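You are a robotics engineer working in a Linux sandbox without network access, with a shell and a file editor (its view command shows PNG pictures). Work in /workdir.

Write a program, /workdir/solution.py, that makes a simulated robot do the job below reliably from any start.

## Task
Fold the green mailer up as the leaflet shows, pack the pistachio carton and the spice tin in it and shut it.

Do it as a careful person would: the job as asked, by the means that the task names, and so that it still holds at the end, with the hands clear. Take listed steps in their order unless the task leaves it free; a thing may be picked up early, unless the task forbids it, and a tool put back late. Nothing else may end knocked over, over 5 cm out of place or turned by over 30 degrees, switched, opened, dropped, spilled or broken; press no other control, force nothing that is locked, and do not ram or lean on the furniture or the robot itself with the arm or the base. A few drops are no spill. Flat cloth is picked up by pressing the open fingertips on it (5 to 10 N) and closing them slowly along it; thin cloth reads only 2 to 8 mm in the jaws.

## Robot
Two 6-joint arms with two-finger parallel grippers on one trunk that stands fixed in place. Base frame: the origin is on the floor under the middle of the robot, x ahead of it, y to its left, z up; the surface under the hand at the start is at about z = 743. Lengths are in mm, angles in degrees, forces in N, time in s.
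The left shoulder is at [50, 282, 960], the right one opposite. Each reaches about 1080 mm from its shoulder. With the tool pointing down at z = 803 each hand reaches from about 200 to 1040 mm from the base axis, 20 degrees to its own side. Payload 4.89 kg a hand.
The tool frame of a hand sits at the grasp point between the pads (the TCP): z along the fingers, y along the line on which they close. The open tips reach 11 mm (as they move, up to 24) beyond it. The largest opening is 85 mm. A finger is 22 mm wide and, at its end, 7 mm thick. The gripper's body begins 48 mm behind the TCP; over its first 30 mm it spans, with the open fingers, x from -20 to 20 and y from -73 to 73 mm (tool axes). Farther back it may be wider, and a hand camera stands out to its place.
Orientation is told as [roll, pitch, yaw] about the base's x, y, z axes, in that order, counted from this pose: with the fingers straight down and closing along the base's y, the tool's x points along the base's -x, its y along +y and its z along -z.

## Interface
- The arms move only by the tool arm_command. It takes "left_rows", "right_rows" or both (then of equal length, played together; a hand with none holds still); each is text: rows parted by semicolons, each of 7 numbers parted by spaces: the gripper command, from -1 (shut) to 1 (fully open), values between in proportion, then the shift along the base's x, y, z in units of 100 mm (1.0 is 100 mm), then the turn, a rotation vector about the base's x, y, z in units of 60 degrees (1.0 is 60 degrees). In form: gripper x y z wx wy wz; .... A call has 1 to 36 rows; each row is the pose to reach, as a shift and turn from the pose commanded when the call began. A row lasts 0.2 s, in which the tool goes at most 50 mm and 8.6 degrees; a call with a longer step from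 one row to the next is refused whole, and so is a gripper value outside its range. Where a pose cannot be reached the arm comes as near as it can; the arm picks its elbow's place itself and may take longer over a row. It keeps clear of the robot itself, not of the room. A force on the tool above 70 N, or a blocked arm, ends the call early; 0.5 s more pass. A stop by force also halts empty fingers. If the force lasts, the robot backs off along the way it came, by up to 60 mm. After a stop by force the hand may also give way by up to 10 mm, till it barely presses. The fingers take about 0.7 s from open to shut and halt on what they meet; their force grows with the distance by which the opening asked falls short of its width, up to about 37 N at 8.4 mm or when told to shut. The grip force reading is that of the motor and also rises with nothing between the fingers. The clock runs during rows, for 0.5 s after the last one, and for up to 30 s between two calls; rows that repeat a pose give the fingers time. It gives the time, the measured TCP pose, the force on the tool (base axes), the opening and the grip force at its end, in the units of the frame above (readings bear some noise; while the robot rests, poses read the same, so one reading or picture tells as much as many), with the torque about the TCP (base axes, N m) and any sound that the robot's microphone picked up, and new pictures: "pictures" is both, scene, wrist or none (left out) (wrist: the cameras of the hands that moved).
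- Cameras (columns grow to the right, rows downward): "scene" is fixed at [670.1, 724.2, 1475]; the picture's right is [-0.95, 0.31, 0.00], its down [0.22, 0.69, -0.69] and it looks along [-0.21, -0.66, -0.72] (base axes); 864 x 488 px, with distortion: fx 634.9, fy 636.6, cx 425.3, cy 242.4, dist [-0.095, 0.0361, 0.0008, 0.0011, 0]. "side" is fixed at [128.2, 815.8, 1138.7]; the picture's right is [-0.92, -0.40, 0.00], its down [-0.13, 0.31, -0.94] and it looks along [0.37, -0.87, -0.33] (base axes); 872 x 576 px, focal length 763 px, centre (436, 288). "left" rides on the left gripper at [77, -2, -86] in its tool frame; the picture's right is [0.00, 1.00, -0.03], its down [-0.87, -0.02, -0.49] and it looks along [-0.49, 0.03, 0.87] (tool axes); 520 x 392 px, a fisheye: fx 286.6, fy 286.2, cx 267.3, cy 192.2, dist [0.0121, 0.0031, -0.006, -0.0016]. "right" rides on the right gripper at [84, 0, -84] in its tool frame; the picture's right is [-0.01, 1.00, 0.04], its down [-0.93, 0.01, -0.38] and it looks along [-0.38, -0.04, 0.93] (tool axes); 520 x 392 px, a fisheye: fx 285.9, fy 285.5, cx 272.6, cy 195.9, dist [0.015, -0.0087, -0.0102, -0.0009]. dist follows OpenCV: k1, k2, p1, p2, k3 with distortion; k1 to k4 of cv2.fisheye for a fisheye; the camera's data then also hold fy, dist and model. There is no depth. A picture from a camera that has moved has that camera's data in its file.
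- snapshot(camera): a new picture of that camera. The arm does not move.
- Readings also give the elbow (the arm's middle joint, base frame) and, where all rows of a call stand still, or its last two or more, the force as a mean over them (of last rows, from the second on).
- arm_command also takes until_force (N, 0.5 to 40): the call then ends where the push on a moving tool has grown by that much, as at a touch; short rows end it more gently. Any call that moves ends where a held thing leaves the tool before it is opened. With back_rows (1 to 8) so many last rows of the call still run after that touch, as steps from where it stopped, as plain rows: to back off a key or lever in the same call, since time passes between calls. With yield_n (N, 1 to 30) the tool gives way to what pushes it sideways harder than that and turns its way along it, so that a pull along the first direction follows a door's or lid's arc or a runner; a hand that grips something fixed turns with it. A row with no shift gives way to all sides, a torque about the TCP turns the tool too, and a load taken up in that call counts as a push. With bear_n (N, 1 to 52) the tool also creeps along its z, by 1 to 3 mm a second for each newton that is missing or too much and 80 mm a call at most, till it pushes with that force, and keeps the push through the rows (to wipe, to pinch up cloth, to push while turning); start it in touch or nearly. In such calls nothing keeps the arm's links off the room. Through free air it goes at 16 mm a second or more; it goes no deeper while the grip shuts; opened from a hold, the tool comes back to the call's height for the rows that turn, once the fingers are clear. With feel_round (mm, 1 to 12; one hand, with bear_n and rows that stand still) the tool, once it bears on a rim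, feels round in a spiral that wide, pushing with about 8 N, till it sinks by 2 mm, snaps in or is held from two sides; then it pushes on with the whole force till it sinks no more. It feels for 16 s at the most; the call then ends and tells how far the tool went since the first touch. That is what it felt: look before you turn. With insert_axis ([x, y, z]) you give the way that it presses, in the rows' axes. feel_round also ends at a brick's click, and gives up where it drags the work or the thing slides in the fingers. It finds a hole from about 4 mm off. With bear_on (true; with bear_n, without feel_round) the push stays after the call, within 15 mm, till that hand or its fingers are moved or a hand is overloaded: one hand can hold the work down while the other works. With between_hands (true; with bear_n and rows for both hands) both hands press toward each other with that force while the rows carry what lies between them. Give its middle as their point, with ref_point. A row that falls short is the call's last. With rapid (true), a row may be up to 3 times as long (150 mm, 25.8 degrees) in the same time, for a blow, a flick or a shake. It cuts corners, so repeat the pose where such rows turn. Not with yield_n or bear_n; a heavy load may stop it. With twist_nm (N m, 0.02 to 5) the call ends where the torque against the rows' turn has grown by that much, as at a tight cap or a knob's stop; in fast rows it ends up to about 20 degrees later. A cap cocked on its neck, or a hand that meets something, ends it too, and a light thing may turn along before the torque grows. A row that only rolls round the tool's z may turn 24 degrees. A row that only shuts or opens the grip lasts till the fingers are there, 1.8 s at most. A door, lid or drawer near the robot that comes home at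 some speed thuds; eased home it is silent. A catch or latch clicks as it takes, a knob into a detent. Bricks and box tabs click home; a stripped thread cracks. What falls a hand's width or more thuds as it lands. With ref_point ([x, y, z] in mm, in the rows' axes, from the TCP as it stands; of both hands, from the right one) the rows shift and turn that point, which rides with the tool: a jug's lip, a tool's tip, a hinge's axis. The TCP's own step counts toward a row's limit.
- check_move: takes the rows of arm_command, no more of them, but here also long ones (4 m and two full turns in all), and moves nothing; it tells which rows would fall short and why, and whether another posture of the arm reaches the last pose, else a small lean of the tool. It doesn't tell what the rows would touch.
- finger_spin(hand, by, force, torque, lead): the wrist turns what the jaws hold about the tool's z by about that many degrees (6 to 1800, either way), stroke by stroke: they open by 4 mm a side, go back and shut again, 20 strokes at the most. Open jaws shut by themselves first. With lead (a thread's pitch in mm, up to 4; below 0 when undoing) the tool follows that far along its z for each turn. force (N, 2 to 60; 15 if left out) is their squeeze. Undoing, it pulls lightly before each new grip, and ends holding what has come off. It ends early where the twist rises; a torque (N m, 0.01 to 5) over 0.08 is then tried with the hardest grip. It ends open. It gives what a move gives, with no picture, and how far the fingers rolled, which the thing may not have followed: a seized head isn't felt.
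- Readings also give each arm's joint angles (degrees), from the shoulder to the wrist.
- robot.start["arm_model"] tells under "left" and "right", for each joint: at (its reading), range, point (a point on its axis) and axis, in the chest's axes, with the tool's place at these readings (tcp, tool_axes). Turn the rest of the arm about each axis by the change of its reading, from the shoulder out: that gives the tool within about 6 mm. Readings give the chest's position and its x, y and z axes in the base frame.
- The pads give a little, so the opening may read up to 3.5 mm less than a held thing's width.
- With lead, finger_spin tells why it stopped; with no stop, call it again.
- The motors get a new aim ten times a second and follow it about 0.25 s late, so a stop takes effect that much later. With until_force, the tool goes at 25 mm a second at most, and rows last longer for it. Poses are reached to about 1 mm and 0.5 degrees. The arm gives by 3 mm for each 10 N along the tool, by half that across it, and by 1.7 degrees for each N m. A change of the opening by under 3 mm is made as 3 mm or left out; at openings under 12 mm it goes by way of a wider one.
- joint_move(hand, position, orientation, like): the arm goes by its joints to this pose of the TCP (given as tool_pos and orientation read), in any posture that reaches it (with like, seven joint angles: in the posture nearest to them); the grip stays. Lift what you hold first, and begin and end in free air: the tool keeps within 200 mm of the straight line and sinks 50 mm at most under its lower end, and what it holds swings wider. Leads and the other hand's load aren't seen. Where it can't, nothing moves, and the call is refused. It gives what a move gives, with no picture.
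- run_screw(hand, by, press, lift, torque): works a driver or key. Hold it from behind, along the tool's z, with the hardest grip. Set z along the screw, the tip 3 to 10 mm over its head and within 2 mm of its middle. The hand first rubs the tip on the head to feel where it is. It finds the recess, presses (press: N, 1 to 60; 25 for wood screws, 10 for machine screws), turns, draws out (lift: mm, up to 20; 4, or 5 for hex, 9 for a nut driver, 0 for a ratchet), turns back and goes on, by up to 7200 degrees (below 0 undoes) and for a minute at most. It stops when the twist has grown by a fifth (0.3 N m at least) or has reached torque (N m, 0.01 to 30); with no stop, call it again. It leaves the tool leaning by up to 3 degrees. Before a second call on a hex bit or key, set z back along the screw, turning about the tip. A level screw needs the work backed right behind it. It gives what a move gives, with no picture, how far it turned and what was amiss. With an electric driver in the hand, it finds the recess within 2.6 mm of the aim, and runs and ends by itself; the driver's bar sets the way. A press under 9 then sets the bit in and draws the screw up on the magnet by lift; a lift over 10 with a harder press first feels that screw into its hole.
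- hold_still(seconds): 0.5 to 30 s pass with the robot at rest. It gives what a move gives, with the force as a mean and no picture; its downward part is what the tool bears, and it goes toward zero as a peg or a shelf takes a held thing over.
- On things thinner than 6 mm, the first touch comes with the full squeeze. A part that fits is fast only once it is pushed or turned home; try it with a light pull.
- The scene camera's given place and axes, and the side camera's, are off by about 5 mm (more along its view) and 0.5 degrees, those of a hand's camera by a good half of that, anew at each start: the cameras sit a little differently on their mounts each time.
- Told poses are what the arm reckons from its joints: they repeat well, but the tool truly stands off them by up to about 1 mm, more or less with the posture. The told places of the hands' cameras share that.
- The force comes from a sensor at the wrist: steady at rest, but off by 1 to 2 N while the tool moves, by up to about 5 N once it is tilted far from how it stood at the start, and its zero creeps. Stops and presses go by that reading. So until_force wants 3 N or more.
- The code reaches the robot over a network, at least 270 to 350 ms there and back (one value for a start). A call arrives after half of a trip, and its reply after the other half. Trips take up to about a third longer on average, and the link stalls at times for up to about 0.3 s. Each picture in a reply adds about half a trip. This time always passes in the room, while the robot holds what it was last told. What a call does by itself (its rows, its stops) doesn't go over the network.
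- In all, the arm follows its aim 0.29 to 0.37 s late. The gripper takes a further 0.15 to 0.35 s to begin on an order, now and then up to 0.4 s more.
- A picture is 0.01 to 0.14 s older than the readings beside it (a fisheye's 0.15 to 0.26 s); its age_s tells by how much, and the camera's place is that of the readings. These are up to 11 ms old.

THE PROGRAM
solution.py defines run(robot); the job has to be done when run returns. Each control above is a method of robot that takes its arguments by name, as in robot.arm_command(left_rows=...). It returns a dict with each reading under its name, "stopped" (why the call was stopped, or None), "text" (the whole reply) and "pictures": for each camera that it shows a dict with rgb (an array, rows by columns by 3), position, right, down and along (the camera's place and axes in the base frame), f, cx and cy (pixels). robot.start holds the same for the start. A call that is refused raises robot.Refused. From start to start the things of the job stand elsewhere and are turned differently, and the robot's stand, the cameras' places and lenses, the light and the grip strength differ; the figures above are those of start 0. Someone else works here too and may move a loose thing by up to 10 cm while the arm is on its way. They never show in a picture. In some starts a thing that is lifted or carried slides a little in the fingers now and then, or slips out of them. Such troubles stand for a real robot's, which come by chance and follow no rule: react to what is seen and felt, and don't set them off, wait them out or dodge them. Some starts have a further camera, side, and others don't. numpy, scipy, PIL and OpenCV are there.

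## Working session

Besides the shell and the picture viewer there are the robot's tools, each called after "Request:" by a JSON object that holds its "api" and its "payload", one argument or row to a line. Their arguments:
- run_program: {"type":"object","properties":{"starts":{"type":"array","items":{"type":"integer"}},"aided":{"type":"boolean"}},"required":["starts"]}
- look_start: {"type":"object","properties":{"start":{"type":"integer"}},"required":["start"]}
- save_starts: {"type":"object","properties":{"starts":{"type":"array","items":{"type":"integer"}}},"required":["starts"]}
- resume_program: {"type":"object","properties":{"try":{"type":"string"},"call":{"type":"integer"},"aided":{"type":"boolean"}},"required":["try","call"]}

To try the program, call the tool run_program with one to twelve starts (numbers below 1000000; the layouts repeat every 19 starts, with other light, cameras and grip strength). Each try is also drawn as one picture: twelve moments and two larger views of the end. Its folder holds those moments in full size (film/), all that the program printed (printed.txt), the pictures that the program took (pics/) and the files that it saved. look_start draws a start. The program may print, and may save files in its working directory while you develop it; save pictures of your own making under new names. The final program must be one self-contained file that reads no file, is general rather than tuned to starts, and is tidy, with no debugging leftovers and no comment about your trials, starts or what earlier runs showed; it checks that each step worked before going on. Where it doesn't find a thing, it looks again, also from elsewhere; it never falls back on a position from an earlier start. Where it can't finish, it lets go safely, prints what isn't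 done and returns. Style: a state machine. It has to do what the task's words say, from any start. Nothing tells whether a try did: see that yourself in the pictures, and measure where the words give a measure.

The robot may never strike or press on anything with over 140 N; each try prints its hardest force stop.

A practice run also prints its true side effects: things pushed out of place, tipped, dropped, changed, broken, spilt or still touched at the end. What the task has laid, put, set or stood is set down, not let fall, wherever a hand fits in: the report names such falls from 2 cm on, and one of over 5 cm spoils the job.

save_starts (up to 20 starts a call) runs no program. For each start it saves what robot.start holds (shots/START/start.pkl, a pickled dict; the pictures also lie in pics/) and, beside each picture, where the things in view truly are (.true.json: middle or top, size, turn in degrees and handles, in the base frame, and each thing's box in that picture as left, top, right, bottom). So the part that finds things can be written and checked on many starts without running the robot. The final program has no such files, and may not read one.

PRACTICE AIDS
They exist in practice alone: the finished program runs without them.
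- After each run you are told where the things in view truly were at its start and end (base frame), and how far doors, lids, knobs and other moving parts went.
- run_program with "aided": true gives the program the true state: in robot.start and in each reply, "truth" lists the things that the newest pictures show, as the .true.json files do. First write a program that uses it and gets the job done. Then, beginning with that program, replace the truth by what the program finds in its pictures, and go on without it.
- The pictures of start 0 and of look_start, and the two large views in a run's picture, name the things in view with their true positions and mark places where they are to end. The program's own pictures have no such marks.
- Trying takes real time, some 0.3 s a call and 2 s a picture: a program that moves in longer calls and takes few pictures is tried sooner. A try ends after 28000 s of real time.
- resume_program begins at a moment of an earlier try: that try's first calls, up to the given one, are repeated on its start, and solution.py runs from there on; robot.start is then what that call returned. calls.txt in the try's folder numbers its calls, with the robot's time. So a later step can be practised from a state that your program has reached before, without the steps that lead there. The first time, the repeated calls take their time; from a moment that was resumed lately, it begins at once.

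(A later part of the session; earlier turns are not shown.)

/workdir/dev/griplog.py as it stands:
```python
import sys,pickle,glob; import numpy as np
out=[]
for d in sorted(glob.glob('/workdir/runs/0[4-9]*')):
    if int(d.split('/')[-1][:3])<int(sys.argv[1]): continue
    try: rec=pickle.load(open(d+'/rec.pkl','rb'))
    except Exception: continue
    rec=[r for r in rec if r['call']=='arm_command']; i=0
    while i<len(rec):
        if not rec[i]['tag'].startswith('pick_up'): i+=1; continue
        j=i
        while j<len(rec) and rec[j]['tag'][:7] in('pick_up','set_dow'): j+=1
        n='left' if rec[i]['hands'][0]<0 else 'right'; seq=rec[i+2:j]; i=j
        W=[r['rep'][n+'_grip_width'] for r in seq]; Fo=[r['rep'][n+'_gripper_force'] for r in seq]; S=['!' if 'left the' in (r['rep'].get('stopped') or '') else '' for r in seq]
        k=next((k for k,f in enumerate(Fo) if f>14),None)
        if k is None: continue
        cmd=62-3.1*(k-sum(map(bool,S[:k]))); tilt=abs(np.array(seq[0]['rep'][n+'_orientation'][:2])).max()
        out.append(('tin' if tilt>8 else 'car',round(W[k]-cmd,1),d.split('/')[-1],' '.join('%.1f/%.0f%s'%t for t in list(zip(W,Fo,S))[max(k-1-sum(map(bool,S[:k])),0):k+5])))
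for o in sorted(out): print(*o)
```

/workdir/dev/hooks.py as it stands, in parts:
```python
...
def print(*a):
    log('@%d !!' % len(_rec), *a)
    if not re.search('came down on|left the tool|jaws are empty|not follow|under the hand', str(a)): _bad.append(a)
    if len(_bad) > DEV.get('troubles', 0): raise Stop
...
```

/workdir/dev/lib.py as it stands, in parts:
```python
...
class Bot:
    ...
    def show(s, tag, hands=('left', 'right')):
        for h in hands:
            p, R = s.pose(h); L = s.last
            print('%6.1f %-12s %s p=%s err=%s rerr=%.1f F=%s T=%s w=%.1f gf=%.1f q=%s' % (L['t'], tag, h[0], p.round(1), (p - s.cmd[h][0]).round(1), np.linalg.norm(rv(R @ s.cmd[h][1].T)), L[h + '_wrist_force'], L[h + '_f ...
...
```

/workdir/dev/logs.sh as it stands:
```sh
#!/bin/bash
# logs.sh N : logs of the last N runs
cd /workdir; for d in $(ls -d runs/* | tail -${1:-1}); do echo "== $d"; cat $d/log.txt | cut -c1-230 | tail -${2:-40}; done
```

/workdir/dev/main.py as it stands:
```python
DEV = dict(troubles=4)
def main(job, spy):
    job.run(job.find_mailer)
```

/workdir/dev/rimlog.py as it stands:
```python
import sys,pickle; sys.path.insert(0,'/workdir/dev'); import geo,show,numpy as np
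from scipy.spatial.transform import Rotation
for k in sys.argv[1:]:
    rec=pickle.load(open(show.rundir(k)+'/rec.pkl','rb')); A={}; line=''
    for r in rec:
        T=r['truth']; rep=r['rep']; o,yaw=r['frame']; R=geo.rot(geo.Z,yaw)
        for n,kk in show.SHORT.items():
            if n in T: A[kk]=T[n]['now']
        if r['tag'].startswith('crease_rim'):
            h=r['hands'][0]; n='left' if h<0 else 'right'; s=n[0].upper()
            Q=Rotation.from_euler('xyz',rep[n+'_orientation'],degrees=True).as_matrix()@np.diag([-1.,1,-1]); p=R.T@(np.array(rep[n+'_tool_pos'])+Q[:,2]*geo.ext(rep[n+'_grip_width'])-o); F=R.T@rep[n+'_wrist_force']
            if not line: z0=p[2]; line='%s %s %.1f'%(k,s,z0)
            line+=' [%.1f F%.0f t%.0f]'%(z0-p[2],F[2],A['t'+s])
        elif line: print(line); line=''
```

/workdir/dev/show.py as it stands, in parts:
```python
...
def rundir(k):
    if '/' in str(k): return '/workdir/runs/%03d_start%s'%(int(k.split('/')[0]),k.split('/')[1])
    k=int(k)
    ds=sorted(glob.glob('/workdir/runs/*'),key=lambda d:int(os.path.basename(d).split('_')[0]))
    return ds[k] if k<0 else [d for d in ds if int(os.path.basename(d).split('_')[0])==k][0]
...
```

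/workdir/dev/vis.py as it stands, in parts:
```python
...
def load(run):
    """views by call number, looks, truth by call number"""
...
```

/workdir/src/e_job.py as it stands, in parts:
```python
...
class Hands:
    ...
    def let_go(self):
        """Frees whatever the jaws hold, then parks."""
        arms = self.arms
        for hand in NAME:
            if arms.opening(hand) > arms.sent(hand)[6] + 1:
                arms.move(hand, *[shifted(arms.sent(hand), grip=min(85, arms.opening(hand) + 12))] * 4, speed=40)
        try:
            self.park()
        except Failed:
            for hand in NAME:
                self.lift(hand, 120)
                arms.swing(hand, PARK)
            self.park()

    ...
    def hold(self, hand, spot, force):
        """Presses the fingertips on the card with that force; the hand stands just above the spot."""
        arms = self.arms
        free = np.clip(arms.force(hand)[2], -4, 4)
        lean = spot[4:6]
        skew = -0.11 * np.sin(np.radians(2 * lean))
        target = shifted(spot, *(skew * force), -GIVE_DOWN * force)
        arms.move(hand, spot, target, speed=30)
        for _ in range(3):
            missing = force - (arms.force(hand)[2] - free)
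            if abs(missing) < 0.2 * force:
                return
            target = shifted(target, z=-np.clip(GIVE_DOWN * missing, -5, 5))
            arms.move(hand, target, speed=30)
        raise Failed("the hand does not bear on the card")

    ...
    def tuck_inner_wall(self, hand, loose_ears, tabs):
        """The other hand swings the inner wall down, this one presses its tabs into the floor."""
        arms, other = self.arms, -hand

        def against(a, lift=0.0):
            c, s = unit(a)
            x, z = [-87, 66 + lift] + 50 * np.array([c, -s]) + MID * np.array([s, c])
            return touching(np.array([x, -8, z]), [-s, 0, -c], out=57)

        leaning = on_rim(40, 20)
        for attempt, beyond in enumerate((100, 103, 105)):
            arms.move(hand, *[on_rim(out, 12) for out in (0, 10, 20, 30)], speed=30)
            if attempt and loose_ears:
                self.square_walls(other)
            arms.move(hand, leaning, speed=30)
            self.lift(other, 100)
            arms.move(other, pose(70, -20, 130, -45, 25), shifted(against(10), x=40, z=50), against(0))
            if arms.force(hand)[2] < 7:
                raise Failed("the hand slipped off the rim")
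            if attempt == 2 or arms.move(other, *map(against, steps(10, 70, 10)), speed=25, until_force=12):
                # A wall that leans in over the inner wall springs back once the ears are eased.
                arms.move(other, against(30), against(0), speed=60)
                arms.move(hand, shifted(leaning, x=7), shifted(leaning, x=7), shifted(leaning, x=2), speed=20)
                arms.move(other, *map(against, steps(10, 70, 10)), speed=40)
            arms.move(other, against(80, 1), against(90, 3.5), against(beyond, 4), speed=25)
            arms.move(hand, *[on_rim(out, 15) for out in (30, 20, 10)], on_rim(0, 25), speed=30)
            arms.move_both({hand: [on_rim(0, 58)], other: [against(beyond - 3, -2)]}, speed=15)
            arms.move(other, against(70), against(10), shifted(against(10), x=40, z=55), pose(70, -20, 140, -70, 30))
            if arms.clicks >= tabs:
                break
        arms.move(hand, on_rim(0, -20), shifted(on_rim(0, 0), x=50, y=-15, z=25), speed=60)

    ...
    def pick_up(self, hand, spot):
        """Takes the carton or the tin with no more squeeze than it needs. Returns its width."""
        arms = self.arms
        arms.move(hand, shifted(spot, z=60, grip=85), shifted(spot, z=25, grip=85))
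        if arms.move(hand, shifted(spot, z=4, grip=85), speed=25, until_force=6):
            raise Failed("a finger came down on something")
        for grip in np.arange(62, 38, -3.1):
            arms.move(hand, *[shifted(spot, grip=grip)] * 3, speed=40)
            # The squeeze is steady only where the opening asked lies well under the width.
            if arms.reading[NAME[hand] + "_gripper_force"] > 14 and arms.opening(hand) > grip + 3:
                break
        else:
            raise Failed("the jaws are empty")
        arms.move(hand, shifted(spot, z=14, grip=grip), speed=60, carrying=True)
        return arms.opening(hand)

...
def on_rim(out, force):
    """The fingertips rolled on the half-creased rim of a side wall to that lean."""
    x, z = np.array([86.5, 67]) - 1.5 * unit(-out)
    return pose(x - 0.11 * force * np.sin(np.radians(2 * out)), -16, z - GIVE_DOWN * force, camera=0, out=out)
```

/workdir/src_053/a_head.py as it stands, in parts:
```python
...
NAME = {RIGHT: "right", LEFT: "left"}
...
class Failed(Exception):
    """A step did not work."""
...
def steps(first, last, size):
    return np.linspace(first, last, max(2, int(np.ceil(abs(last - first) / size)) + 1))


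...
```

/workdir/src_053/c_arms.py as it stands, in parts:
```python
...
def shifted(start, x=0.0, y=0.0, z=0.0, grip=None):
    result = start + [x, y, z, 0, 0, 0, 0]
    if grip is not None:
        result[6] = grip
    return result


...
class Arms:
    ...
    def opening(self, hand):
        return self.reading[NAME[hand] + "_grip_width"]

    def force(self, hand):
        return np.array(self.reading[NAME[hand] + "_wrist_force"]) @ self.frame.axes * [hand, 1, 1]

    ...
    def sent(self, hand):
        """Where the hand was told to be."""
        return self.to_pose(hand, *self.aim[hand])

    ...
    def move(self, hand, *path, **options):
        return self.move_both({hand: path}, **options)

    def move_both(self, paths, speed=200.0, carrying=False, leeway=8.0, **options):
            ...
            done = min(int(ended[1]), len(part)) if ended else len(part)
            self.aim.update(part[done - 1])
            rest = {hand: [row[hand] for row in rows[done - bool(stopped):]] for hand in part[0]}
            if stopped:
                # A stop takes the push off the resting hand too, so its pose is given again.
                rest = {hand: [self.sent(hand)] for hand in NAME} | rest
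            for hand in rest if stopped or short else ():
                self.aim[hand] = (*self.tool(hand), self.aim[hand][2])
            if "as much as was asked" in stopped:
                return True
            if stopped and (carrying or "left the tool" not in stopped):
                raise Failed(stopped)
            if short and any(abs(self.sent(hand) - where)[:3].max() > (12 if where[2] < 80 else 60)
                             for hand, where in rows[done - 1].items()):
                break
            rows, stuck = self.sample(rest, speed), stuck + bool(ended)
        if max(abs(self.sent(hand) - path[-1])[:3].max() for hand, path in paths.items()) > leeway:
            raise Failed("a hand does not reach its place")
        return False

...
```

```bash
cd /workdir; dev/logs.sh 10 199 | grep -E '==|!!|can:|Error'; python3 dev/griplog.py 56
```

```text
== runs/056_start1
@401 !! The mailer is folded, packed and shut.
== runs/056_start57
@415 !! The mailer is folded, packed and shut.
== runs/056_start62
@402 !! The mailer is folded, packed and shut.
== runs/056_start65
@76 !! square blank: the hand does not bear on the card
@489 !! The mailer is folded, packed and shut.
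== runs/056_start69
@252 !! tuck left side: stopped in row 5 (left hand): the force on the tool passed its limit at 70 N (the readings are from after the stop); the commanded pose is now the measured one
@444 !! The mailer is folded, packed and shut.
== runs/056_start71
@521 !! The mailer is folded, packed and shut.
== runs/056_start72
@429 !! The mailer is folded, packed and shut.
== runs/056_start73
@448 !! The mailer is folded, packed and shut.
== runs/056_start74
@424 !! The mailer is folded, packed and shut.
== runs/056_start75
@467 !! The mailer is folded, packed and shut.
car 4.7 056_start71 51.5/8 51.2/20 51.2/19 51.2/19 51.2/19 51.2/19
car 4.7 056_start71 52.1/7 51.2/21 51.2/22 51.2/22 51.2/22 51.2/22
car 5.9 056_start65 55.9/10 55.5/15 55.5/15 55.5/15 55.5/15 55.5/15
car 6.0 056_start74 52.9/9 52.5/16 52.5/16 52.5/16 52.5/16 52.5/17
car 6.3 056_start1 52.8/14 52.8/21 52.8/21 52.8/21 52.8/21 52.8/20
car 6.3 056_start65 56.6/1 56.2/9 55.9/18 55.9/19 55.9/18 55.9/18 55.9/18
car 6.3 056_start73 53.1/10 52.8/21 52.8/20 52.8/20 52.8/20 52.8/20
car 6.3 056_start73 53.1/10 52.8/21 52.8/20 52.8/20 52.8/20 52.8/21
car 7.0 056_start72 50.8/11 50.4/19 50.4/19 50.4/19 50.4/19 50.4/20
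car 7.1 056_start57 53.9/11 53.6/16 53.6/16 53.6/16 53.6/16 53.6/16
car 7.1 056_start62 54.0/13 53.6/24 53.6/24 53.6/23 53.6/23 53.6/23
car 7.1 056_start75 53.6/12 53.6/17 53.6/16 53.6/16 53.6/16 53.6/16
car 7.1 056_start75 54.0/10 53.6/16 53.6/17 53.6/16 53.6/16 53.6/16
car 7.9 056_start69 54.8/12 54.4/21 54.4/21 54.4/21 54.4/21 54.4/21
tin 1.6 056_start71 56.3/0 54.3/3! 54.3/3! 54.3/3! 56.3/2! 59.6/2! 54.3/36 54.3/19 54.3/20 54.3/19 54.3/19
tin 2.1 056_start1 53.2/0 51.7/36 51.7/20 51.7/20 51.7/20 51.7/19
tin 2.2 056_start72 58.8/0 58.0/17 58.0/17 58.0/17 58.0/17 58.0/17
tin 2.2 056_start72 59.2/0 58.0/17 58.0/17 58.0/17 58.0/17 58.0/18
tin 2.5 056_start62 53.2/0 52.1/17 52.1/17 52.1/16 52.1/17 52.1/17
tin 2.5 056_start62 53.2/0 52.1/17 52.1/22 52.1/21 52.1/21 52.1/21
tin 2.6 056_start75 59.2/0 58.4/17 58.4/17 58.4/17 58.4/17 58.4/17
tin 2.7 056_start65 59.3/0 58.5/18 58.5/18 58.5/18 58.5/18 58.5/18
tin 2.7 056_start65 59.3/0 58.5/18 58.5/18 58.5/18 58.5/18 58.5/18
tin 3.1 056_start65 59.3/0 58.9/18 58.9/18 58.9/18 58.9/18 58.9/18
tin 3.1 056_start75 59.2/0 58.9/17 58.9/17 58.9/17 58.9/16 58.9/17
tin 3.1 056_start75 59.2/0 58.9/17 58.9/17 58.9/17 58.9/17 58.9/17
tin 3.3 056_start73 59.1/1 59.1/19 59.1/20 59.1/19 59.1/20 59.1/20
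tin 3.4 056_start74 59.2/0 59.2/18 59.2/18 59.2/18 59.2/17 59.2/18
tin 3.4 056_start74 59.2/1 59.2/18 59.2/17 59.2/18 59.2/18 59.2/18
tin 4.4 056_start69 54.4/2 54.0/20 54.0/20 54.0/20 54.0/20 54.0/20
tin 4.4 056_start71 54.0/2 54.0/18 54.0/19 54.0/19 54.0/18 54.0/19
tin 5.3 056_start57 54.9/2 54.9/19 54.9/19 54.9/19 54.9/19 54.9/19
tin 6.4 056_start73 59.1/5 59.1/20 59.1/21 59.1/20 59.1/20 59.1/21
```

```bash
cd /workdir && rm -rf src_056; cp -r src src_056; ALL=1 python3 dev/show.py 56/69 232:253 | cut -c1-200
```

```text
232 stand_side<tuck_side L(-147,-16,58 g0 F-1,0,1 pad+/iL:1) B=61 eFL=74 eFR=73 eBL=70 eBR=71 oL=50 tL=2 iL=50 oR=37 iR=28 F=66 M(0,1,0,0)
233  L(-99,-16,74 g0 F-2,1,2 pad-/iL:0) eFL=90 eBL=90 oL=90 iL=55
234  L(-96,-16,72 g0 F0,-1,6 pad-/tL:1 pad-/iL:0) eFL=92 eBL=92 tL=6 iL=71
235 lift<square_walls R(24,-4,85 g0 F0,1,0 ) iL=77
236 square_walls<tuck_side R(99,-1,68 g85 F1,0,0 ) 
237  R(86,0,45 g26 F1,2,2 pad+/eFR:-5) B=74 eFL=90 eFR=87 eBL=90 tL=7 oR=29 F=92 M(0,-1,-1,0)
238  R(87,-1,49 g31 F1,2,2 pad+/eFR:-4) B=71 F=88 M(0,-2,-2,0)
239 crease_rim<tuck_side L(-94,-16,71 g0 F-4,-3,12 pad+/tL:-0 pad+/iL:-0) eBL=91 tL=14 iL=85
240  L(-93,-15,71 g0 F-4,-4,17 pad+/tL:-0 pad+/iL:-0) 
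241  L(-92,-15,70 g0 F-3,-4,19 pad+/tL:-1 pad+/iL:-1) tL=22 iL=83 M(1,-2,-2,0)
242  L(-91,-15,69 g0 F-2,-4,18 pad+/tL:-1 pad+/iL:-1) eBL=93 tL=32 iL=81
243  L(-90,-15,68 g0 F0,-5,20 pad+/tL:-1 pad+/iL:-1) eBL=95 tL=47 iL=70
244 tuck_inner_wall<tuck_side L(-85,-15,69 g0 F-3,0,13 pad-/oL:1 pad-/tL:-1 pad-/iL:-1) tL=49 iL=51 M(3,-2,-2,0)
245  L(-85,-14,69 g0 F-6,1,19 pad-/oL:-0 pad-/tL:-0 pad-/iL:-0) 
246 lift<tuck_inner_wall R(87,-2,100 g39 F1,0,0 ) eFR=81
247 tuck_inner_wall<tuck_side R(-36,-9,74 g0 F-1,2,0 ) 
248  R(-47,-8,36 g0 F-1,2,4 pad-/iL:-1) eFL=92 eFR=80 tL=38 iL=93 stopped in row 12 (right hand): the force on the tool changed by as much as
249  R(-37,-9,72 g0 F-1,2,0 plate-/iL:-1) eFL=90 eFR=73 eBL=93 tL=34 iL=57 F=80 M(4,-2,-2,0)
250  L(-85,-15,64 g0 F-4,1,10 pad-/oL:1 pad-/tL:-0 pad-/iL:-0) eFL=110 eBL=102 oL=94 tL=38 iL=52 M(6,-2,-2,0)
251  R(-55,-7,34 g0 F32,-7,44 pad-/iL:-2) eFL=92 eBL=93 oL=91 tL=31 iL=107 F=78 M(4,0,-1,0)
252  R(-64,-4,36 g0 F1,1,8 pad-/iL:-2) eFL=90 eBL=90 oL=89 iL=105 F=75 M(-6,4,1,0) stopped in row 5 (left hand): the force on the tool passed its limit at 70 
253 park<let_go L(-184,-59,253 g85 F-1,0,1 ) R(186,-60,252 g85 F-2,0,1 ) B=68 eFL=74 eBL=71 oL=53 tL=25 iL=60 F=72
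```

```bash
cd /workdir && ALL=1 python3 dev/show.py 56/65 68:77 | cut -c1-160; head -14 runs/056_start65/log.txt
```

```text
68 park<look L(-168,98,255 g85 F0,0,0 ) R(79,-178,255 g85 F0,2,1 )  M(0,1,0,0)
69 settle<park 
72 slide<bring_to_workplace L(-125,0,12 g0 F0,0,0 ) R(125,0,13 g0 F0,0,0 ) 
73 hold<slide R(125,0,4 g0 F-2,0,6 pad-/oR:-0) 
74  R(125,0,4 g0 F-3,-1,8 pad-/oR:-0) 
75  R(125,0,4 g0 F-2,0,8 pad-/oR:-0) 
76  R(125,0,4 g0 F-3,-1,10 pad-/oR:-0) 
77 park<let_go L(-168,98,255 g85 F0,0,0 ) R(79,-178,255 g85 F-1,2,1 ) 
@26 find mailer m0.99 err -0.2 -0.7 -0.2 y0.0
edge -59.0 202.0
  pista 0.70 at [-225.  255.] err [-2.  2.] 0
  spice 0.80 at [ 133. -159.] err [-1. -1.] -0
  pista 0.70 at [-225.  254.] err [-2.  1.] 0
  pista 0.79 at [-223.  252.] err [-1. -2.] -2
@49 square blank m0.99 err -0.3 -0.8 -0.2 y0.0
  spice 0.82 at [ 133. -158.] err [-1. -1.] -0
  spice 0.86 at [ 135. -158.] err [ 1. -1.] -0
@71 square blank m0.99 err -0.3 -0.8 -0.2 y0.0
@76 !! square blank: the hand does not bear on the card
@82 square blank m0.99 err -0.4 -0.7 -0.2 y0.0
  pista 0.44 at [-268.  294.] err [17. 24.] 0
  pista 0.78 at [-280.  269.] err [-0.  2.] 2
```

```bash
cd /workdir && cat > dev/jamlog.py <<'E'
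import sys,pickle,glob; import numpy as np
S={'front wall':'F','back wall':'B'}
for d in sorted(glob.glob('/workdir/runs/0[4-9]*')):
    if int(d.split('/')[-1][:3])<int(sys.argv[1]): continue
    try: rec=pickle.load(open(d+'/rec.pkl','rb'))
    except Exception: continue
    T={}; A=[]
    for r in rec: T.update({k:v['now'] for k,v in r['truth'].items() if 'now' in v}); A.append(dict(T))
    for i,r in enumerate(rec):
        if r['tag'].startswith('tuck_inner') and 'as much' in (r['rep'].get('stopped') or ''):
            n='left' if r['hands'][0]<0 else 'right'; s='right' if n=='left' else 'left'
            print(d.split('/')[-1],r['n'],s,' '.join('[t%.0f i%.0f F%.0f |%.0f %.0f]'%(A[k].get(s+' wall top',-1),A[k].get(s+' inner wall',-1),A[k].get('front wall',-1),np.linalg.norm(rec[k]['rep'][n+'_wrist_force']),np.linalg.norm(rec[k]['rep'][s+'_wrist_force'])) for k in (i-1,i,i+3,i+4) if k<len(rec)))
E
python3 dev/jamlog.py 48; python3 dev/rimlog.py 56/1 56/57 56/62 56/65 56/69 56/71 56/72 | cut -c1-250
```

```text
049_start5 307 right [t56 i57 F88 |3 2] [t50 i68 F88 |3 2] [t46 i72 F88 |6 2] [t46 i51 F88 |2 2]
056_start69 248 left [t48 i51 F88 |2 20] [t38 i93 F88 |4 6] [t31 i107 F78 |54 23] [t31 i105 F75 |8 8]
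56/1 L 70.6 [0.0 F11 t15] [0.3 F19 t18] [0.3 F19 t21] [2.1 F17 t40]
56/1 R 70.8 [0.0 F9 t11] [0.4 F16 t14] [0.5 F18 t16] [1.0 F19 t24] [1.6 F18 t31] [2.6 F18 t48]
56/57 L 70.9 [0.0 F11 t14] [0.4 F16 t17] [0.5 F18 t22] [2.4 F17 t41]
56/57 R 70.7 [0.0 F11 t15] [0.5 F15 t17] [1.3 F17 t28] [1.9 F16 t37]
56/62 L 70.9 [0.0 F12 t14] [0.6 F16 t17] [1.1 F19 t26] [1.9 F18 t37]
56/62 R 70.8 [0.0 F10 t14] [0.4 F15 t16] [0.8 F17 t22] [2.2 F16 t40]
56/65 L 70.5 [0.0 F11 t15] [0.4 F15 t17] [0.4 F18 t25] [1.6 F16 t36] [2.3 F17 t44]
56/65 R 71.0 [0.0 F8 t12] [0.5 F16 t15] [0.5 F16 t16] [1.0 F18 t23] [2.6 F18 t43]
56/69 L 70.9 [0.0 F12 t14] [0.4 F17 t15] [0.8 F19 t22] [1.7 F18 t32] [2.7 F20 t47]
56/69 R 70.5 [0.0 F9 t14] [0.5 F14 t16] [0.8 F17 t18] [2.1 F17 t37]
56/71 L 70.4 [0.0 F11 t10] [0.2 F15 t12] [0.4 F18 t14] [0.5 F20 t15] [1.9 F18 t35] [3.1 F18 t53]
56/71 R 70.8 [0.0 F11 t14] [0.5 F18 t19] [1.4 F19 t29] [2.8 F18 t45]
56/72 L 70.6 [0.0 F10 t12] [0.6 F15 t15] [0.8 F17 t18] [0.8 F17 t24] [1.9 F18 t35]
56/72 R 70.9 [0.0 F9 t13] [0.5 F15 t15] [0.8 F18 t23] [1.3 F19 t28] [2.7 F18 t44]
```

```bash
cd /workdir && cat > dev/sqlog.py <<'E'
import sys,pickle,glob; import numpy as np
for d in sorted(glob.glob('/workdir/runs/0[4-9]*')):
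    if int(d.split('/')[-1][:3])<int(sys.argv[1]): continue
    try: rec=pickle.load(open(d+'/rec.pkl','rb'))
    except Exception: continue
    T={}; A=[]
    for r in rec: T.update({k:v['now'] for k,v in r['truth'].items() if 'now' in v}); A.append(dict(T))
    K=[i for i,r in enumerate(rec) if r['tag'].startswith('square_walls')]
    if K: print(d.split('/')[-1][4:],' '.join('[B%.0f%s F%.0f eB%.0f eF%.0f o%.0f]'%(A[k]['back wall'],'' if 'back wall' in rec[k]['truth'] else '?',A[k]['front wall'],A[k]['right back ear'],A[k]['right front ear'],A[k]['right outer wall']) for k in K[:3]),len(K)//3)
E
python3 dev/sqlog.py 55
```

```text
start33 [B61? F67 eB72 eF73 o37] [B61? F67 eB87 eF88 o29] [B61? F67 eB87 eF87 o29] 1
start59 [B61? F67 eB72 eF74 o36] [B61? F67 eB87 eF88 o33] [B61? F67 eB87 eF88 o33] 1
start60 [B61? F66 eB71 eF72 o36] [B61? F66 eB87 eF88 o32] [B61? F66 eB86 eF88 o32] 1
start61 [B60? F66 eB72 eF72 o36] [B60? F66 eB87 eF88 o31] [B60? F66 eB87 eF88 o31] 1
start63 [B61? F66 eB72 eF73 o37] [B61? F66 eB88 eF88 o30] [B61? F66 eB86 eF85 o30] 1
start64 [B61? F66 eB71 eF72 o36] [B61? F66 eB88 eF89 o30] [B61? F66 eB87 eF88 o30] 1
start66 [B61? F67 eB76 eF74 o38] [B61? F67 eB91 eF88 o32] [B61? F67 eB90 eF87 o32] 1
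start67 [B61? F66 eB72 eF73 o37] [B61? F66 eB89 eF88 o36] [B61? F66 eB88 eF88 o36] 1
start68 [B61? F67 eB71 eF73 o38] [B61? F67 eB84 eF86 o32] [B61? F67 eB84 eF86 o32] 1
start70 [B61? F66 eB71 eF73 o36] [B61? F66 eB86 eF86 o32] [B61? F66 eB84 eF85 o32] 1
start1 [B61? F65 eB71 eF72 o37] [B61? F65 eB87 eF87 o33] [B61? F65 eB86 eF87 o33] 1
start57 [B61? F66 eB71 eF73 o38] [B61? F66 eB86 eF87 o32] [B61? F66 eB86 eF87 o32] 1
start62 [B61? F66 eB74 eF73 o37] [B61? F66 eB89 eF88 o31] [B61? F66 eB88 eF87 o31] 1
start65 [B61? F66 eB72 eF73 o38] [B61? F66 eB88 eF87 o32] [B61? F66 eB88 eF87 o32] 1
start69 [B61? F66 eB71 eF73 o37] [B61? F66 eB71 eF87 o29] [B61? F88 eB71 eF86 o29] 2
start71 [B60? F67 eB72 eF73 o37] [B60? F67 eB86 eF86 o29] [B60? F67 eB84 eF85 o29] 1
start72 [B61? F66 eB72 eF73 o37] [B61? F66 eB88 eF88 o34] [B61? F66 eB87 eF88 o34] 1
start73 [B61? F66 eB72 eF73 o37] [B61? F66 eB87 eF88 o31] [B61? F66 eB86 eF87 o31] 1
start74 [B61? F67 eB72 eF74 o38] [B61? F67 eB88 eF88 o33] [B61? F67 eB87 eF87 o33] 1
start75 [B61? F66 eB73 eF73 o37] [B61? F66 eB89 eF88 o29] [B61? F66 eB87 eF86 o29] 1
```

```bash
cd /workdir && for s in 56/1 56/57 56/71 56/75 55/64 55/33 56/69; do n=$(python3 - <<E
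import pickle,sys; sys.path.insert(0,'dev'); import show
rec=pickle.load(open(show.rundir('$s')+'/rec.pkl','rb')); print([r['n'] for r in rec if r['tag'].startswith('square_walls')][-2])
E
); echo $s; ALL=1 python3 dev/show.py $s $n:$((n+1)) | sed -E 's/ (Lid|T|W[LR]|[ti][LR]|oL|e.L)=-?[0-9]+//g' | cut -c1-150; done
```

```text
56/1
217 square_walls<tuck_side R(86,0,48 g27 F2,-1,10 coupl-/Lid:-2 pad+/eFR:-4 pad-/eBR:-4 coupl-/WR:-2) B=90 eFR=87 eBR=87 oR=33 F=92 M(-1,0,0,0)
218  R(87,-1,50 g32 F1,0,6 coupl-/Lid:-1 pad+/eFR:-5 pad-/eBR:-4 coupl-/WR:-1) B=87 F=88
56/57
228 square_walls<tuck_side R(87,1,48 g28 F2,-1,9 coupl-/Lid:-3 pad+/eFR:-5 pad-/eBR:-4 coupl-/WR:-3) F=91 B=89 eFR=87 oR=32 eBR=86 M(-1,0,0,0)
229  R(87,-1,50 g33 F0,-1,5 coupl-/Lid:-2 pad+/eFR:-4 pad-/eBR:-4 coupl-/WR:-2) F=88 B=87
56/71
310 square_walls<tuck_side R(86,-1,46 g28 F0,0,6 coupl-/Lid:-2 pad+/eFR:-5 pad-/eBR:-4 coupl-/WR:-2) B=88 eFR=86 oR=29 F=90 eBR=86 M(1,1,0,0)
311  R(87,-1,49 g32 F1,0,4 pad+/eFR:-5 pad-/eBR:-4) B=84 eFR=85 F=85 eBR=84
56/75
292 square_walls<tuck_side R(86,-1,47 g27 F1,0,8 coupl-/Lid:-2 pad+/eFR:-5 pad-/eBR:-4 coupl-/WR:-1) F=92 eFR=88 eBR=89 oR=29 B=90 M(-1,0,0,0)
293  R(87,-2,49 g32 F1,0,4 coupl-/Lid:-1 pad+/eFR:-4 pad-/eBR:-4 coupl-/WR:-1) F=89 B=88
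55/64
271 square_walls<tuck_side R(86,0,48 g28 F2,-1,9 coupl-/Lid:-2 pad+/eFR:-4 pad-/eBR:-4 coupl-/WR:-2) F=92 eFR=89 eBR=88 oR=30 B=89 M(-1,2,0,0)
272  R(87,-1,50 g33 F0,-1,5 coupl-/Lid:1 pad+/eFR:-5 pad-/eBR:-4 coupl-/WR:1) F=89 B=87
55/33
270 square_walls<tuck_side R(86,0,48 g26 F2,-1,9 coupl-/Lid:-3 pad+/eFR:-4 pad-/eBR:-5 coupl-/WR:-2) B=91 eFR=88 eBR=87 oR=29 F=92 M(1,0,0,0)
271  R(87,-1,50 g32 F0,0,5 coupl-/Lid:-1 pad+/eFR:-4 pad-/eBR:-4 coupl-/WR:-1) B=87 F=89
56/69
272 square_walls<tuck_side L(-86,-15,68 g0 F-3,1,12 pad-/tL:-1 pad-/iL:-1) R(87,0,47 g28 F2,0,9 coupl-/Lid:-2 pad+/eFR:-4 pad-/eBR:-1 coupl-/WR:-1) B=
273  R(86,-1,49 g33 F1,0,3 coupl-/Lid:1 pad+/eFR:-3 pad-/eBR:-1 coupl-/WR:1) B=87 F=88
```

```bash
cd /workdir && python3 - <<'E'
import sys; sys.path.insert(0,'dev'); from ed import *
with F('e') as f:
    f.rep("""            if attempt == 2 or arms.move(other, *map(against, steps(10, 70, 10)), speed=25, until_force=12):
                # A wall that leans in over the inner wall springs back once the ears are eased.
                arms.move(other, against(30), against(0), speed=60)
                arms.move(hand, shifted(leaning, x=7), shifted(leaning, x=7), shifted(leaning, x=2), speed=20)
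                arms.move(other, *map(against, steps(10, 70, 10)), speed=40)
""","""            if arms.move(other, *map(against, steps(10, 70, 10)), speed=25, until_force=12):
                arms.move(other, against(30), against(0), speed=60)
                raise Failed("the inner wall jams")
""")
    f.rep("""        leaning = on_rim(40, 20)
""","")
    f.rep("arms.move(hand, leaning, speed=30)","arms.move(hand, on_rim(40, 20), speed=30)")
    f.rep("""        for _ in range(3):
            missing = force - (arms.force(hand)[2] - free)
            if abs(missing) < 0.2 * force:""","""        for _ in range(5):
            missing = force - (arms.force(hand)[2] - free)
            if abs(missing) < 0.2 * force:""")
E
python3 - <<'E'
import pickle
rec=pickle.load(open('/workdir/runs/056_start62/rec.pkl','rb'))
print([(r['n'],r['tag'].split('<')[0]) for r in rec[-48:]])
E
```

```text
[(355, 'hold'), (356, 'hold_rim'), (357, 'crease_flap'), (358, 'crease_flap'), (359, 'crease_flap'), (360, 'crease_flap'), (361, 'crease_flap'), (362, 'crease_flap'), (363, 'crease_flap'), (364, 'park'), (365, 'settle'), (366, 'view'), (367, 'view'), (368, 'both'), (369, 'both'), (370, 'both'), (371, 'both'), (372, 'both'), (373, 'both'), (374, 'leave_wing'), (375, 'leave_wing'), (376, 'straddle_lid'), (377, 'straddle_lid'), (378, 'leave_wing'), (379, 'leave_wing'), (380, 'tuck_wings'), (381, 'hold_rim'), (382, 'hold'), (383, 'hold'), (384, 'hold_rim'), (385, 'shut_lid'), (386, 'shut_lid'), (387, 'shut_lid'), (388, 'shut_lid'), (389, 'shut_lid'), (390, 'shut_lid'), (391, 'shut_lid'), (392, 'shut_lid'), (393, 'shut_lid'), (394, 'shut_lid'), (395, 'shut_lid'), (396, 'shut_lid'), (397, 'shut_lid'), (398, 'shut_lid'), (399, 'park'), (400, 'settle'), (401, 'view'), (402, 'view')]
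```

```bash
cd /workdir && python3 dev/res.py 56/62 373 'job.expect({"lid": 90, "flap": 90, "left wing": 90, "right wing": 90}); arms.aim = {h: (*arms.aim[h][:2], 0.0) for h in NAME}; job.recover(); job.run(job.shut_lid)' 3 && ./mk
```

```text
resume /workdir/runs/056_start62 call 373
```

Request:
{"api": "resume_program", "payload": {
  "try": "runs/056_start62",
  "call": 373,
  "aided": true
}}

```text
start 62: the program ran to its end; ended at 920 s after 43 calls; force stops 0; side effects: none; picture: runs/057_start62/film.png
truly, at the start (base frame, mm): green mailer middle [651.0, -68.0, 738.0], turned -60.0 degrees; pistachio carton middle [579.0, 325.0, 745.0], turned -102.0 degrees; green mailer inside top [655.0, -66.0, 739.0], turned -60.0 degrees; spice tin middle [668.0, -313.0, 745.0], turned -85.0 degrees; green mailer front wall middle [576.0, -112.0, 738.0], turned to 0.0 degrees (shut 90.0, open 0.0); green mailer right front ear middle [635.0, -211.0, 738.0], turned to -0.0 degrees (shut 90.0, open 0.0); green mailer left lid wing middle [748.0, 109.0, 738.0], turned to 0.0 degrees (shut 90.0, open 0.0); green mailer left back ear middle [667.0, 74.0, 738.0], turned to 0.0 degrees (shut 90.0, open 0.0); green mailer left front ear middle [519.0, -12.0, 738.0], turned to -0.0 degrees (shut 90.0, open 0.0); green mailer right outer wall middle [713.0, -176.0, 738.0], turned to -0.0 degrees (shut 90.0, open 0.0); green mailer right wall top middle [730.0, -205.0, 738.0], turned to 0.0 degrees (shut 90.0, open 0.0); green mailer left inner wall middle [555.0, 97.0, 738.0], turned to 0.0 degrees (shut 90.0, open 0.0); green mailer right inner wall middle [747.0, -234.0, 738.0], turned to 0.0 degrees (shut 90.0, open 0.0); green mailer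 left wall top middle [572.0, 68.0, 738.0], turned to 0.0 degrees (shut 90.0, open 0.0); green mailer left outer wall middle [589.0, 39.0, 738.0], turned to -0.0 degrees (shut 90.0, open 0.0); green mailer lid middle [800.0, 18.0, 738.0], turned to -0.0 degrees (shut 90.0, open 0.0)
truly, at the end (base frame, mm): green mailer middle [614.0, -7.0, 738.0], turned -83.0 degrees; pistachio carton middle [608.0, 8.0, 748.0], turned 7.0 degrees; green mailer inside top [618.0, -7.0, 739.0], turned -83.0 degrees; spice tin middle [642.0, -54.0, 748.0], turned -48.0 degrees; green mailer left wall top middle [603.0, 82.0, 799.0], turned to 91.8 degrees (shut 90.0, open 0.0); green mailer right wall top middle [624.0, -97.0, 799.0], turned to 92.1 degrees (shut 90.0, open 0.0); green mailer left front ear middle [571.0, 79.0, 767.0], turned to 89.5 degrees (shut 90.0, open 0.0); green mailer right front ear middle [592.0, -100.0, 767.0], turned to 89.5 degrees (shut 90.0, open 0.0); green mailer left lid wing middle [605.0, 75.0, 774.0], turned to 89.0 degrees (shut 90.0, open 0.0); green mailer left outer wall middle [603.0, 86.0, 769.0], turned to 89.6 degrees (shut 90.0, open 0.0); green mailer right lid wing middle [624.0, -89.0, 774.0], turned to 89.0 degrees (shut 90.0, open 0.0); green mailer right outer wall middle [624.0, -100.0, 769.0], turned to 89.6 degrees (shut 90.0, open 0.0); green mailer left inner wall middle [604.0, 79.0, 769.0], turned to 87.5 degrees (shut 90.0, open 0.0); green mailer right inner wall middle [624.0, -93.0, 769.0], turned to 87.2 degrees (shut 90.0, open 0.0); green mailer left back ear middle [634.0, 86.0, 767.0], turned to 89.5 degrees (shut 90.0, open 0.0); green mailer right back ear middle [655.0, -93.0, 767.0], turned to 89.5 degrees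 (shut 90.0, open 0.0)
truly, parts that move: green mailer front wall turns from 90 (shut) to 0 (open) degrees: 0 at the start, 0 to 138.8 on the way, 89.2 at the end; green mailer right front ear turns from 90 (shut) to 0 (open) degrees: -0 at the start, -3.4 to 140.9 on the way, 89.5 at the end; green mailer left lid wing turns from 90 (shut) to 0 (open) degrees: 0 at the start, 0 to 93.9 on the way, 89 at the end; green mailer left back ear turns from 90 (shut) to 0 (open) degrees: 0 at the start, -1.2 to 138 on the way, 89.5 at the end; green mailer left front ear turns from 90 (shut) to 0 (open) degrees: -0 at the start, -3.4 to 141 on the way, 89.5 at the end; green mailer right outer wall turns from 90 (shut) to 0 (open) degrees: -0 at the start, -0.1 to 90.5 on the way, 89.6 at the end; green mailer right wall top turns from 90 (shut) to 0 (open) degrees: 0 at the start, -0.2 to 93.3 on the way, 92.1 at the end; green mailer left inner wall turns from 90 (shut) to 0 (open) degrees: 0 at the start, 0 to 110.7 on the way, 87.5 at the end
```

```bash
cd /workdir && d=$(ls -d runs/* | tail -1); echo $d; cat $d/log.txt
```

```text
runs/057_start62
@0  m1.00 Lid=1 T=28
@8  m0.97 err 0.0 -0.8 0.2 y-0.1 Lid=21(18!) T=20(32!) WL=8(51!) WR=48
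@43 shut lid m0.99 err -0.4 -1.0 0.2 y-0.1 Lid=116? T=90? WL=92(89!) WR=93(89!)
@43 !! The mailer is folded, packed and shut.
rss 155 cpu 2
```

```bash
cd /workdir && python3 - <<'E'
import sys; sys.path.insert(0,'dev'); from ed import *
with F('c') as f:
    f.rep("""    def force(self, hand):
""","""    def carries(self, hand, squeeze=8):
        \"\"\"Whether the jaws hold the carton or the tin; a steady grip asks for well under its width.\"\"\"
        wide = self.opening(hand) > max(38, self.aim[hand][2] + 3)
        return wide and self.reading[NAME[hand] + "_gripper_force"] > squeeze

    def force(self, hand):
""")
    f.rep("""            if stopped and (carrying or "left the tool" not in stopped):
                raise Failed(stopped)
""","""            if stopped and "left the tool" not in stopped:
                raise Failed(stopped)
""")
    f.rep("""            if "as much as was asked" in stopped:
""","""            if carrying and not all(map(self.carries, paths)):
                raise Failed("the thing slipped out of the jaws")
            if "as much as was asked" in stopped:
""")
with F('e') as f:
    f.rep("""            # The squeeze is steady only where the opening asked lies well under the width.
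            if arms.reading[NAME[hand] + "_gripper_force"] > 14 and arms.opening(hand) > grip + 3:
""","""            if arms.carries(hand, 14):
""")
    f.rep('''"""Frees whatever the jaws hold, then parks."""
        arms = self.arms
        for hand in NAME:
''','''"""Lowers and frees whatever the jaws hold, then parks."""
        arms = self.arms
        for hand in NAME:
            if arms.carries(hand):
                arms.move(hand, shifted(arms.sent(hand), z=4 - arms.sent(hand)[2]), speed=25, until_force=5)
''')
E
sed -i "s/came down on|left the tool/came down on|slipped out of|left the tool/" dev/hooks.py
python3 - <<'E'
import pickle,glob
rec=pickle.load(open('/workdir/runs/056_start62/rec.pkl','rb'))
print([(r['n'],r['tag'].split('<')[0]) for r in rec[294:325]])
# lowest readings while carrying
lo=[]
for d in glob.glob('/workdir/runs/056_*'):
    rec=[r for r in pickle.load(open(d+'/rec.pkl','rb')) if r['call']=='arm_command']
    for i,r in enumerate(rec):
        if r['tag'].startswith('set_down') and rec[i+2]['tag'].startswith('set_down'):
            n='left' if r['hands'][0]<0 else 'right'; j=i
            while not rec[j]['tag'].startswith('pick_up'): j-=1
            lo.append((r['rep'][n+'_gripper_force'], round(r['rep'][n+'_grip_width']-rec[j-1]['rep'][n+'_grip_width'],1)))
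print(min(lo), min(b for a,b in lo), max(b for a,b in lo))
E
```

```text
[(295, 'reaches'), (296, 'pick_up'), (297, 'pick_up'), (298, 'pick_up'), (299, 'pick_up'), (300, 'pick_up'), (301, 'pick_up'), (302, 'pick_up'), (303, 'pick_up'), (304, 'pick_up'), (305, 'set_down'), (306, 'set_down'), (307, 'set_down'), (308, 'set_down'), (309, 'set_down'), (310, 'find_in_box'), (311, 'settle'), (312, 'view'), (313, 'park'), (314, 'settle'), (315, 'view'), (316, 'view'), (317, 'push_tin_aside'), (318, 'push_tin_aside'), (319, 'push_tin_aside'), (320, 'find_in_box'), (321, 'settle'), (322, 'view'), (323, 'park'), (324, 'settle'), (325, 'view')]
(14.8, 0.0) 0.0 0.0
```

```bash
cd /workdir && python3 - <<'E'
import sys; sys.path.insert(0,'dev'); from ed import *
with F('c') as f:
    f.rep("""    def carries(self, hand, squeeze=8):
        \"\"\"Whether the jaws hold the carton or the tin; a steady grip asks for well under its width.\"\"\"
        wide = self.opening(hand) > max(38, self.aim[hand][2] + 3)
""","""    def carries(self, hand, squeeze=7, margin=1):
        \"\"\"Whether the jaws squeeze the carton or the tin, which is wider by margin than the opening asked.\"\"\"
        wide = self.opening(hand) > max(38, self.aim[hand][2] + margin)
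""")
with F('e') as f:
    f.rep("arms.carries(hand, 14)","arms.carries(hand, squeeze=14, margin=3)")
E
python3 dev/res.py 56/62 304 'arms.aim[RIGHT] = (*arms.aim[RIGHT][:2], 46.5); job.widths[TIN] = 52.1; job.expect({}); arms.move(RIGHT, shifted(arms.sent(RIGHT), z=70), carrying=True); job.tries["pack tin"] = 0; job.recover(); job.run(job.pack_tin)' 3 && ./mk
```

```text
resume /workdir/runs/056_start62 call 304
```

Request:
{"api": "resume_program", "payload": {
  "try": "runs/056_start62",
  "call": 304,
  "aided": true
}}

```text
start 62: the program ran to its end; ended at 954 s after 134 calls; force stops 0; side effects: none; picture: runs/058_start62/film.png
truly, at the start (base frame, mm): green mailer middle [651.0, -68.0, 738.0], turned -60.0 degrees; pistachio carton middle [579.0, 325.0, 745.0], turned -102.0 degrees; green mailer inside top [655.0, -66.0, 739.0], turned -60.0 degrees; spice tin middle [668.0, -313.0, 745.0], turned -85.0 degrees; green mailer front wall middle [576.0, -112.0, 738.0], turned to 0.0 degrees (shut 90.0, open 0.0); green mailer right front ear middle [635.0, -211.0, 738.0], turned to -0.0 degrees (shut 90.0, open 0.0); green mailer left lid wing middle [748.0, 109.0, 738.0], turned to 0.0 degrees (shut 90.0, open 0.0); green mailer left back ear middle [667.0, 74.0, 738.0], turned to 0.0 degrees (shut 90.0, open 0.0); green mailer left front ear middle [519.0, -12.0, 738.0], turned to -0.0 degrees (shut 90.0, open 0.0); green mailer right outer wall middle [713.0, -176.0, 738.0], turned to -0.0 degrees (shut 90.0, open 0.0); green mailer right wall top middle [730.0, -205.0, 738.0], turned to 0.0 degrees (shut 90.0, open 0.0); green mailer left inner wall middle [555.0, 97.0, 738.0], turned to 0.0 degrees (shut 90.0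, open 0.0); green mailer right inner wall middle [747.0, -234.0, 738.0], turned to 0.0 degrees (shut 90.0, open 0.0); green mailer left wall top middle [572.0, 68.0, 738.0], turned to 0.0 degrees (shut 90.0, open 0.0); green mailer left outer wall middle [589.0, 39.0, 738.0], turned to -0.0 degrees (shut 90.0, open 0.0); green mailer lid middle [800.0, 18.0, 738.0], turned to -0.0 degrees (shut 90.0, open 0.0)
truly, at the end (base frame, mm): green mailer middle [629.0, -6.0, 738.0], turned -82.0 degrees; pistachio carton middle [624.0, 11.0, 748.0], turned 9.0 degrees; green mailer inside top [633.0, -6.0, 739.0], turned -82.0 degrees; spice tin middle [658.0, -52.0, 748.0], turned -47.0 degrees; green mailer left wall top middle [615.0, 83.0, 799.0], turned to 91.8 degrees (shut 90.0, open 0.0); green mailer right wall top middle [642.0, -95.0, 799.0], turned to 92.1 degrees (shut 90.0, open 0.0); green mailer left front ear middle [584.0, 78.0, 768.0], turned to 89.5 degrees (shut 90.0, open 0.0); green mailer right front ear middle [610.0, -100.0, 768.0], turned to 89.5 degrees (shut 90.0, open 0.0); green mailer left lid wing middle [617.0, 75.0, 774.0], turned to 89.0 degrees (shut 90.0, open 0.0); green mailer right lid wing middle [641.0, -88.0, 774.0], turned to 89.0 degrees (shut 90.0, open 0.0); green mailer left outer wall middle [615.0, 86.0, 769.0], turned to 89.6 degrees (shut 90.0, open 0.0); green mailer right outer wall middle [642.0, -99.0, 769.0], turned to 89.6 degrees (shut 90.0, open 0.0); green mailer left inner wall middle [616.0, 79.0, 769.0], turned to 87.5 degrees (shut 90.0, open 0.0); green mailer right inner wall middle [641.0, -92.0, 769.0], turned to 87.2 degrees (shut 90.0, open 0.0); green mailer right back ear middle [672.0, -91.0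, 767.0], turned to 89.5 degrees (shut 90.0, open 0.0); green mailer left back ear middle [646.0, 88.0, 767.0], turned to 89.5 degrees (shut 90.0, open 0.0)
truly, parts that move: green mailer front wall turns from 90 (shut) to 0 (open) degrees: 0 at the start, 0 to 138.8 on the way, 89.2 at the end; green mailer right front ear turns from 90 (shut) to 0 (open) degrees: -0 at the start, -3.4 to 140.9 on the way, 89.5 at the end; green mailer left lid wing turns from 90 (shut) to 0 (open) degrees: 0 at the start, -0.3 to 93.6 on the way, 89 at the end; green mailer left back ear turns from 90 (shut) to 0 (open) degrees: 0 at the start, -1.2 to 138 on the way, 89.5 at the end; green mailer left front ear turns from 90 (shut) to 0 (open) degrees: -0 at the start, -3.4 to 141 on the way, 89.5 at the end; green mailer right outer wall turns from 90 (shut) to 0 (open) degrees: -0 at the start, -0.1 to 90.5 on the way, 89.6 at the end; green mailer right wall top turns from 90 (shut) to 0 (open) degrees: 0 at the start, -0.2 to 93.3 on the way, 92.1 at the end; green mailer left inner wall turns from 90 (shut) to 0 (open) degrees: 0 at the start, 0 to 110.7 on the way, 87.5 at the end
```

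```bash
cd /workdir && d=$(ls -d runs/* | tail -1); echo $d; cat $d/log.txt; ALL=1 python3 dev/show.py 58/62 1:5 | cut -c1-110
```

```text
runs/058_start62
@0  m1.00
@9 pack tin m0.98 err 0.5 -0.3 0.2 y-0.3 T=4(1!)
  spice 0.29 at [57.  4.] err [-60. 247.] 0
@16 pack tin m1.00 err 0.6 0.2 0.2 y-0.3
  spice 0.31 at [59. 22.] err [-41. 248.] 0
@23 pack tin m0.98 err 0.3 -0.1 0.2 y-0.3
  spice 0.77 at [300.  20.] err [-3. 10.] 0
  spice 0.92 at [309.  21.] err [-1.  1.] 0
  spice 0.93 at [12. 17.] err [1. 1.] -0
@49 pack tin m0.99 err 0.3 -0.1 0.2 y-0.3
  spice 0.94 at [52. 22.] err [-1.  0.] -0
@59 push tin aside m0.99 err 0.2 -0.2 0.2 y-0.3
  pista 0.68 at [-341.   11.] err [0. 6.] 1
  pista 0.80 at [-331.    8.] err [-2. -5.] -1
  pista 0.76 at [-18.   2.] err [4. 1.] -0
@84 pack carton m0.99 err 0.4 0.1 0.2 y-0.3
@99 crease flap m0.99 err 0.0 -0.1 0.2 y-0.4 Lid=1 T=32
@134 shut lid m0.99 err 0.0 -0.7 0.2 y0.1 Lid=124? T=92? WL=97(89!) WR=98(89!)
@134 !! The mailer is folded, packed and shut.
rss 191 cpu 8
1  R(310,21,90 g52 F0,1,0 ) eFL=90 eFR=90 eBR=90 oL=90 tL=92 iL=88 oR=90 tR=92 iR=87 F=89 B=89 M(0,0,0,0)
2 let_go<recover R(310,21,5 g52 F1,0,0 ) 
3  R(310,21,4 g64 F0,0,1 pad+/table:1) 
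4 park<let_go L(-185,-60,255 g85 F-1,1,1 ) R(185,-60,255 g85 F-2,1,-1 ) 
5 settle<park 
```

```bash
cd /workdir && rm -rf src_059; cp -r src src_059; cat src/[a-y]_*.py > solution.py && python3 dev/lint.py solution.py; cp solution.py final_059.py; grep -nE "open\(|pickle|truth|import " solution.py
```

```text
unused globals {'at_heights', 'along_outline'}
long lines []
2:import re
4:import cv2
5:import numpy as np
6:from scipy.spatial.transform import Rotation
```

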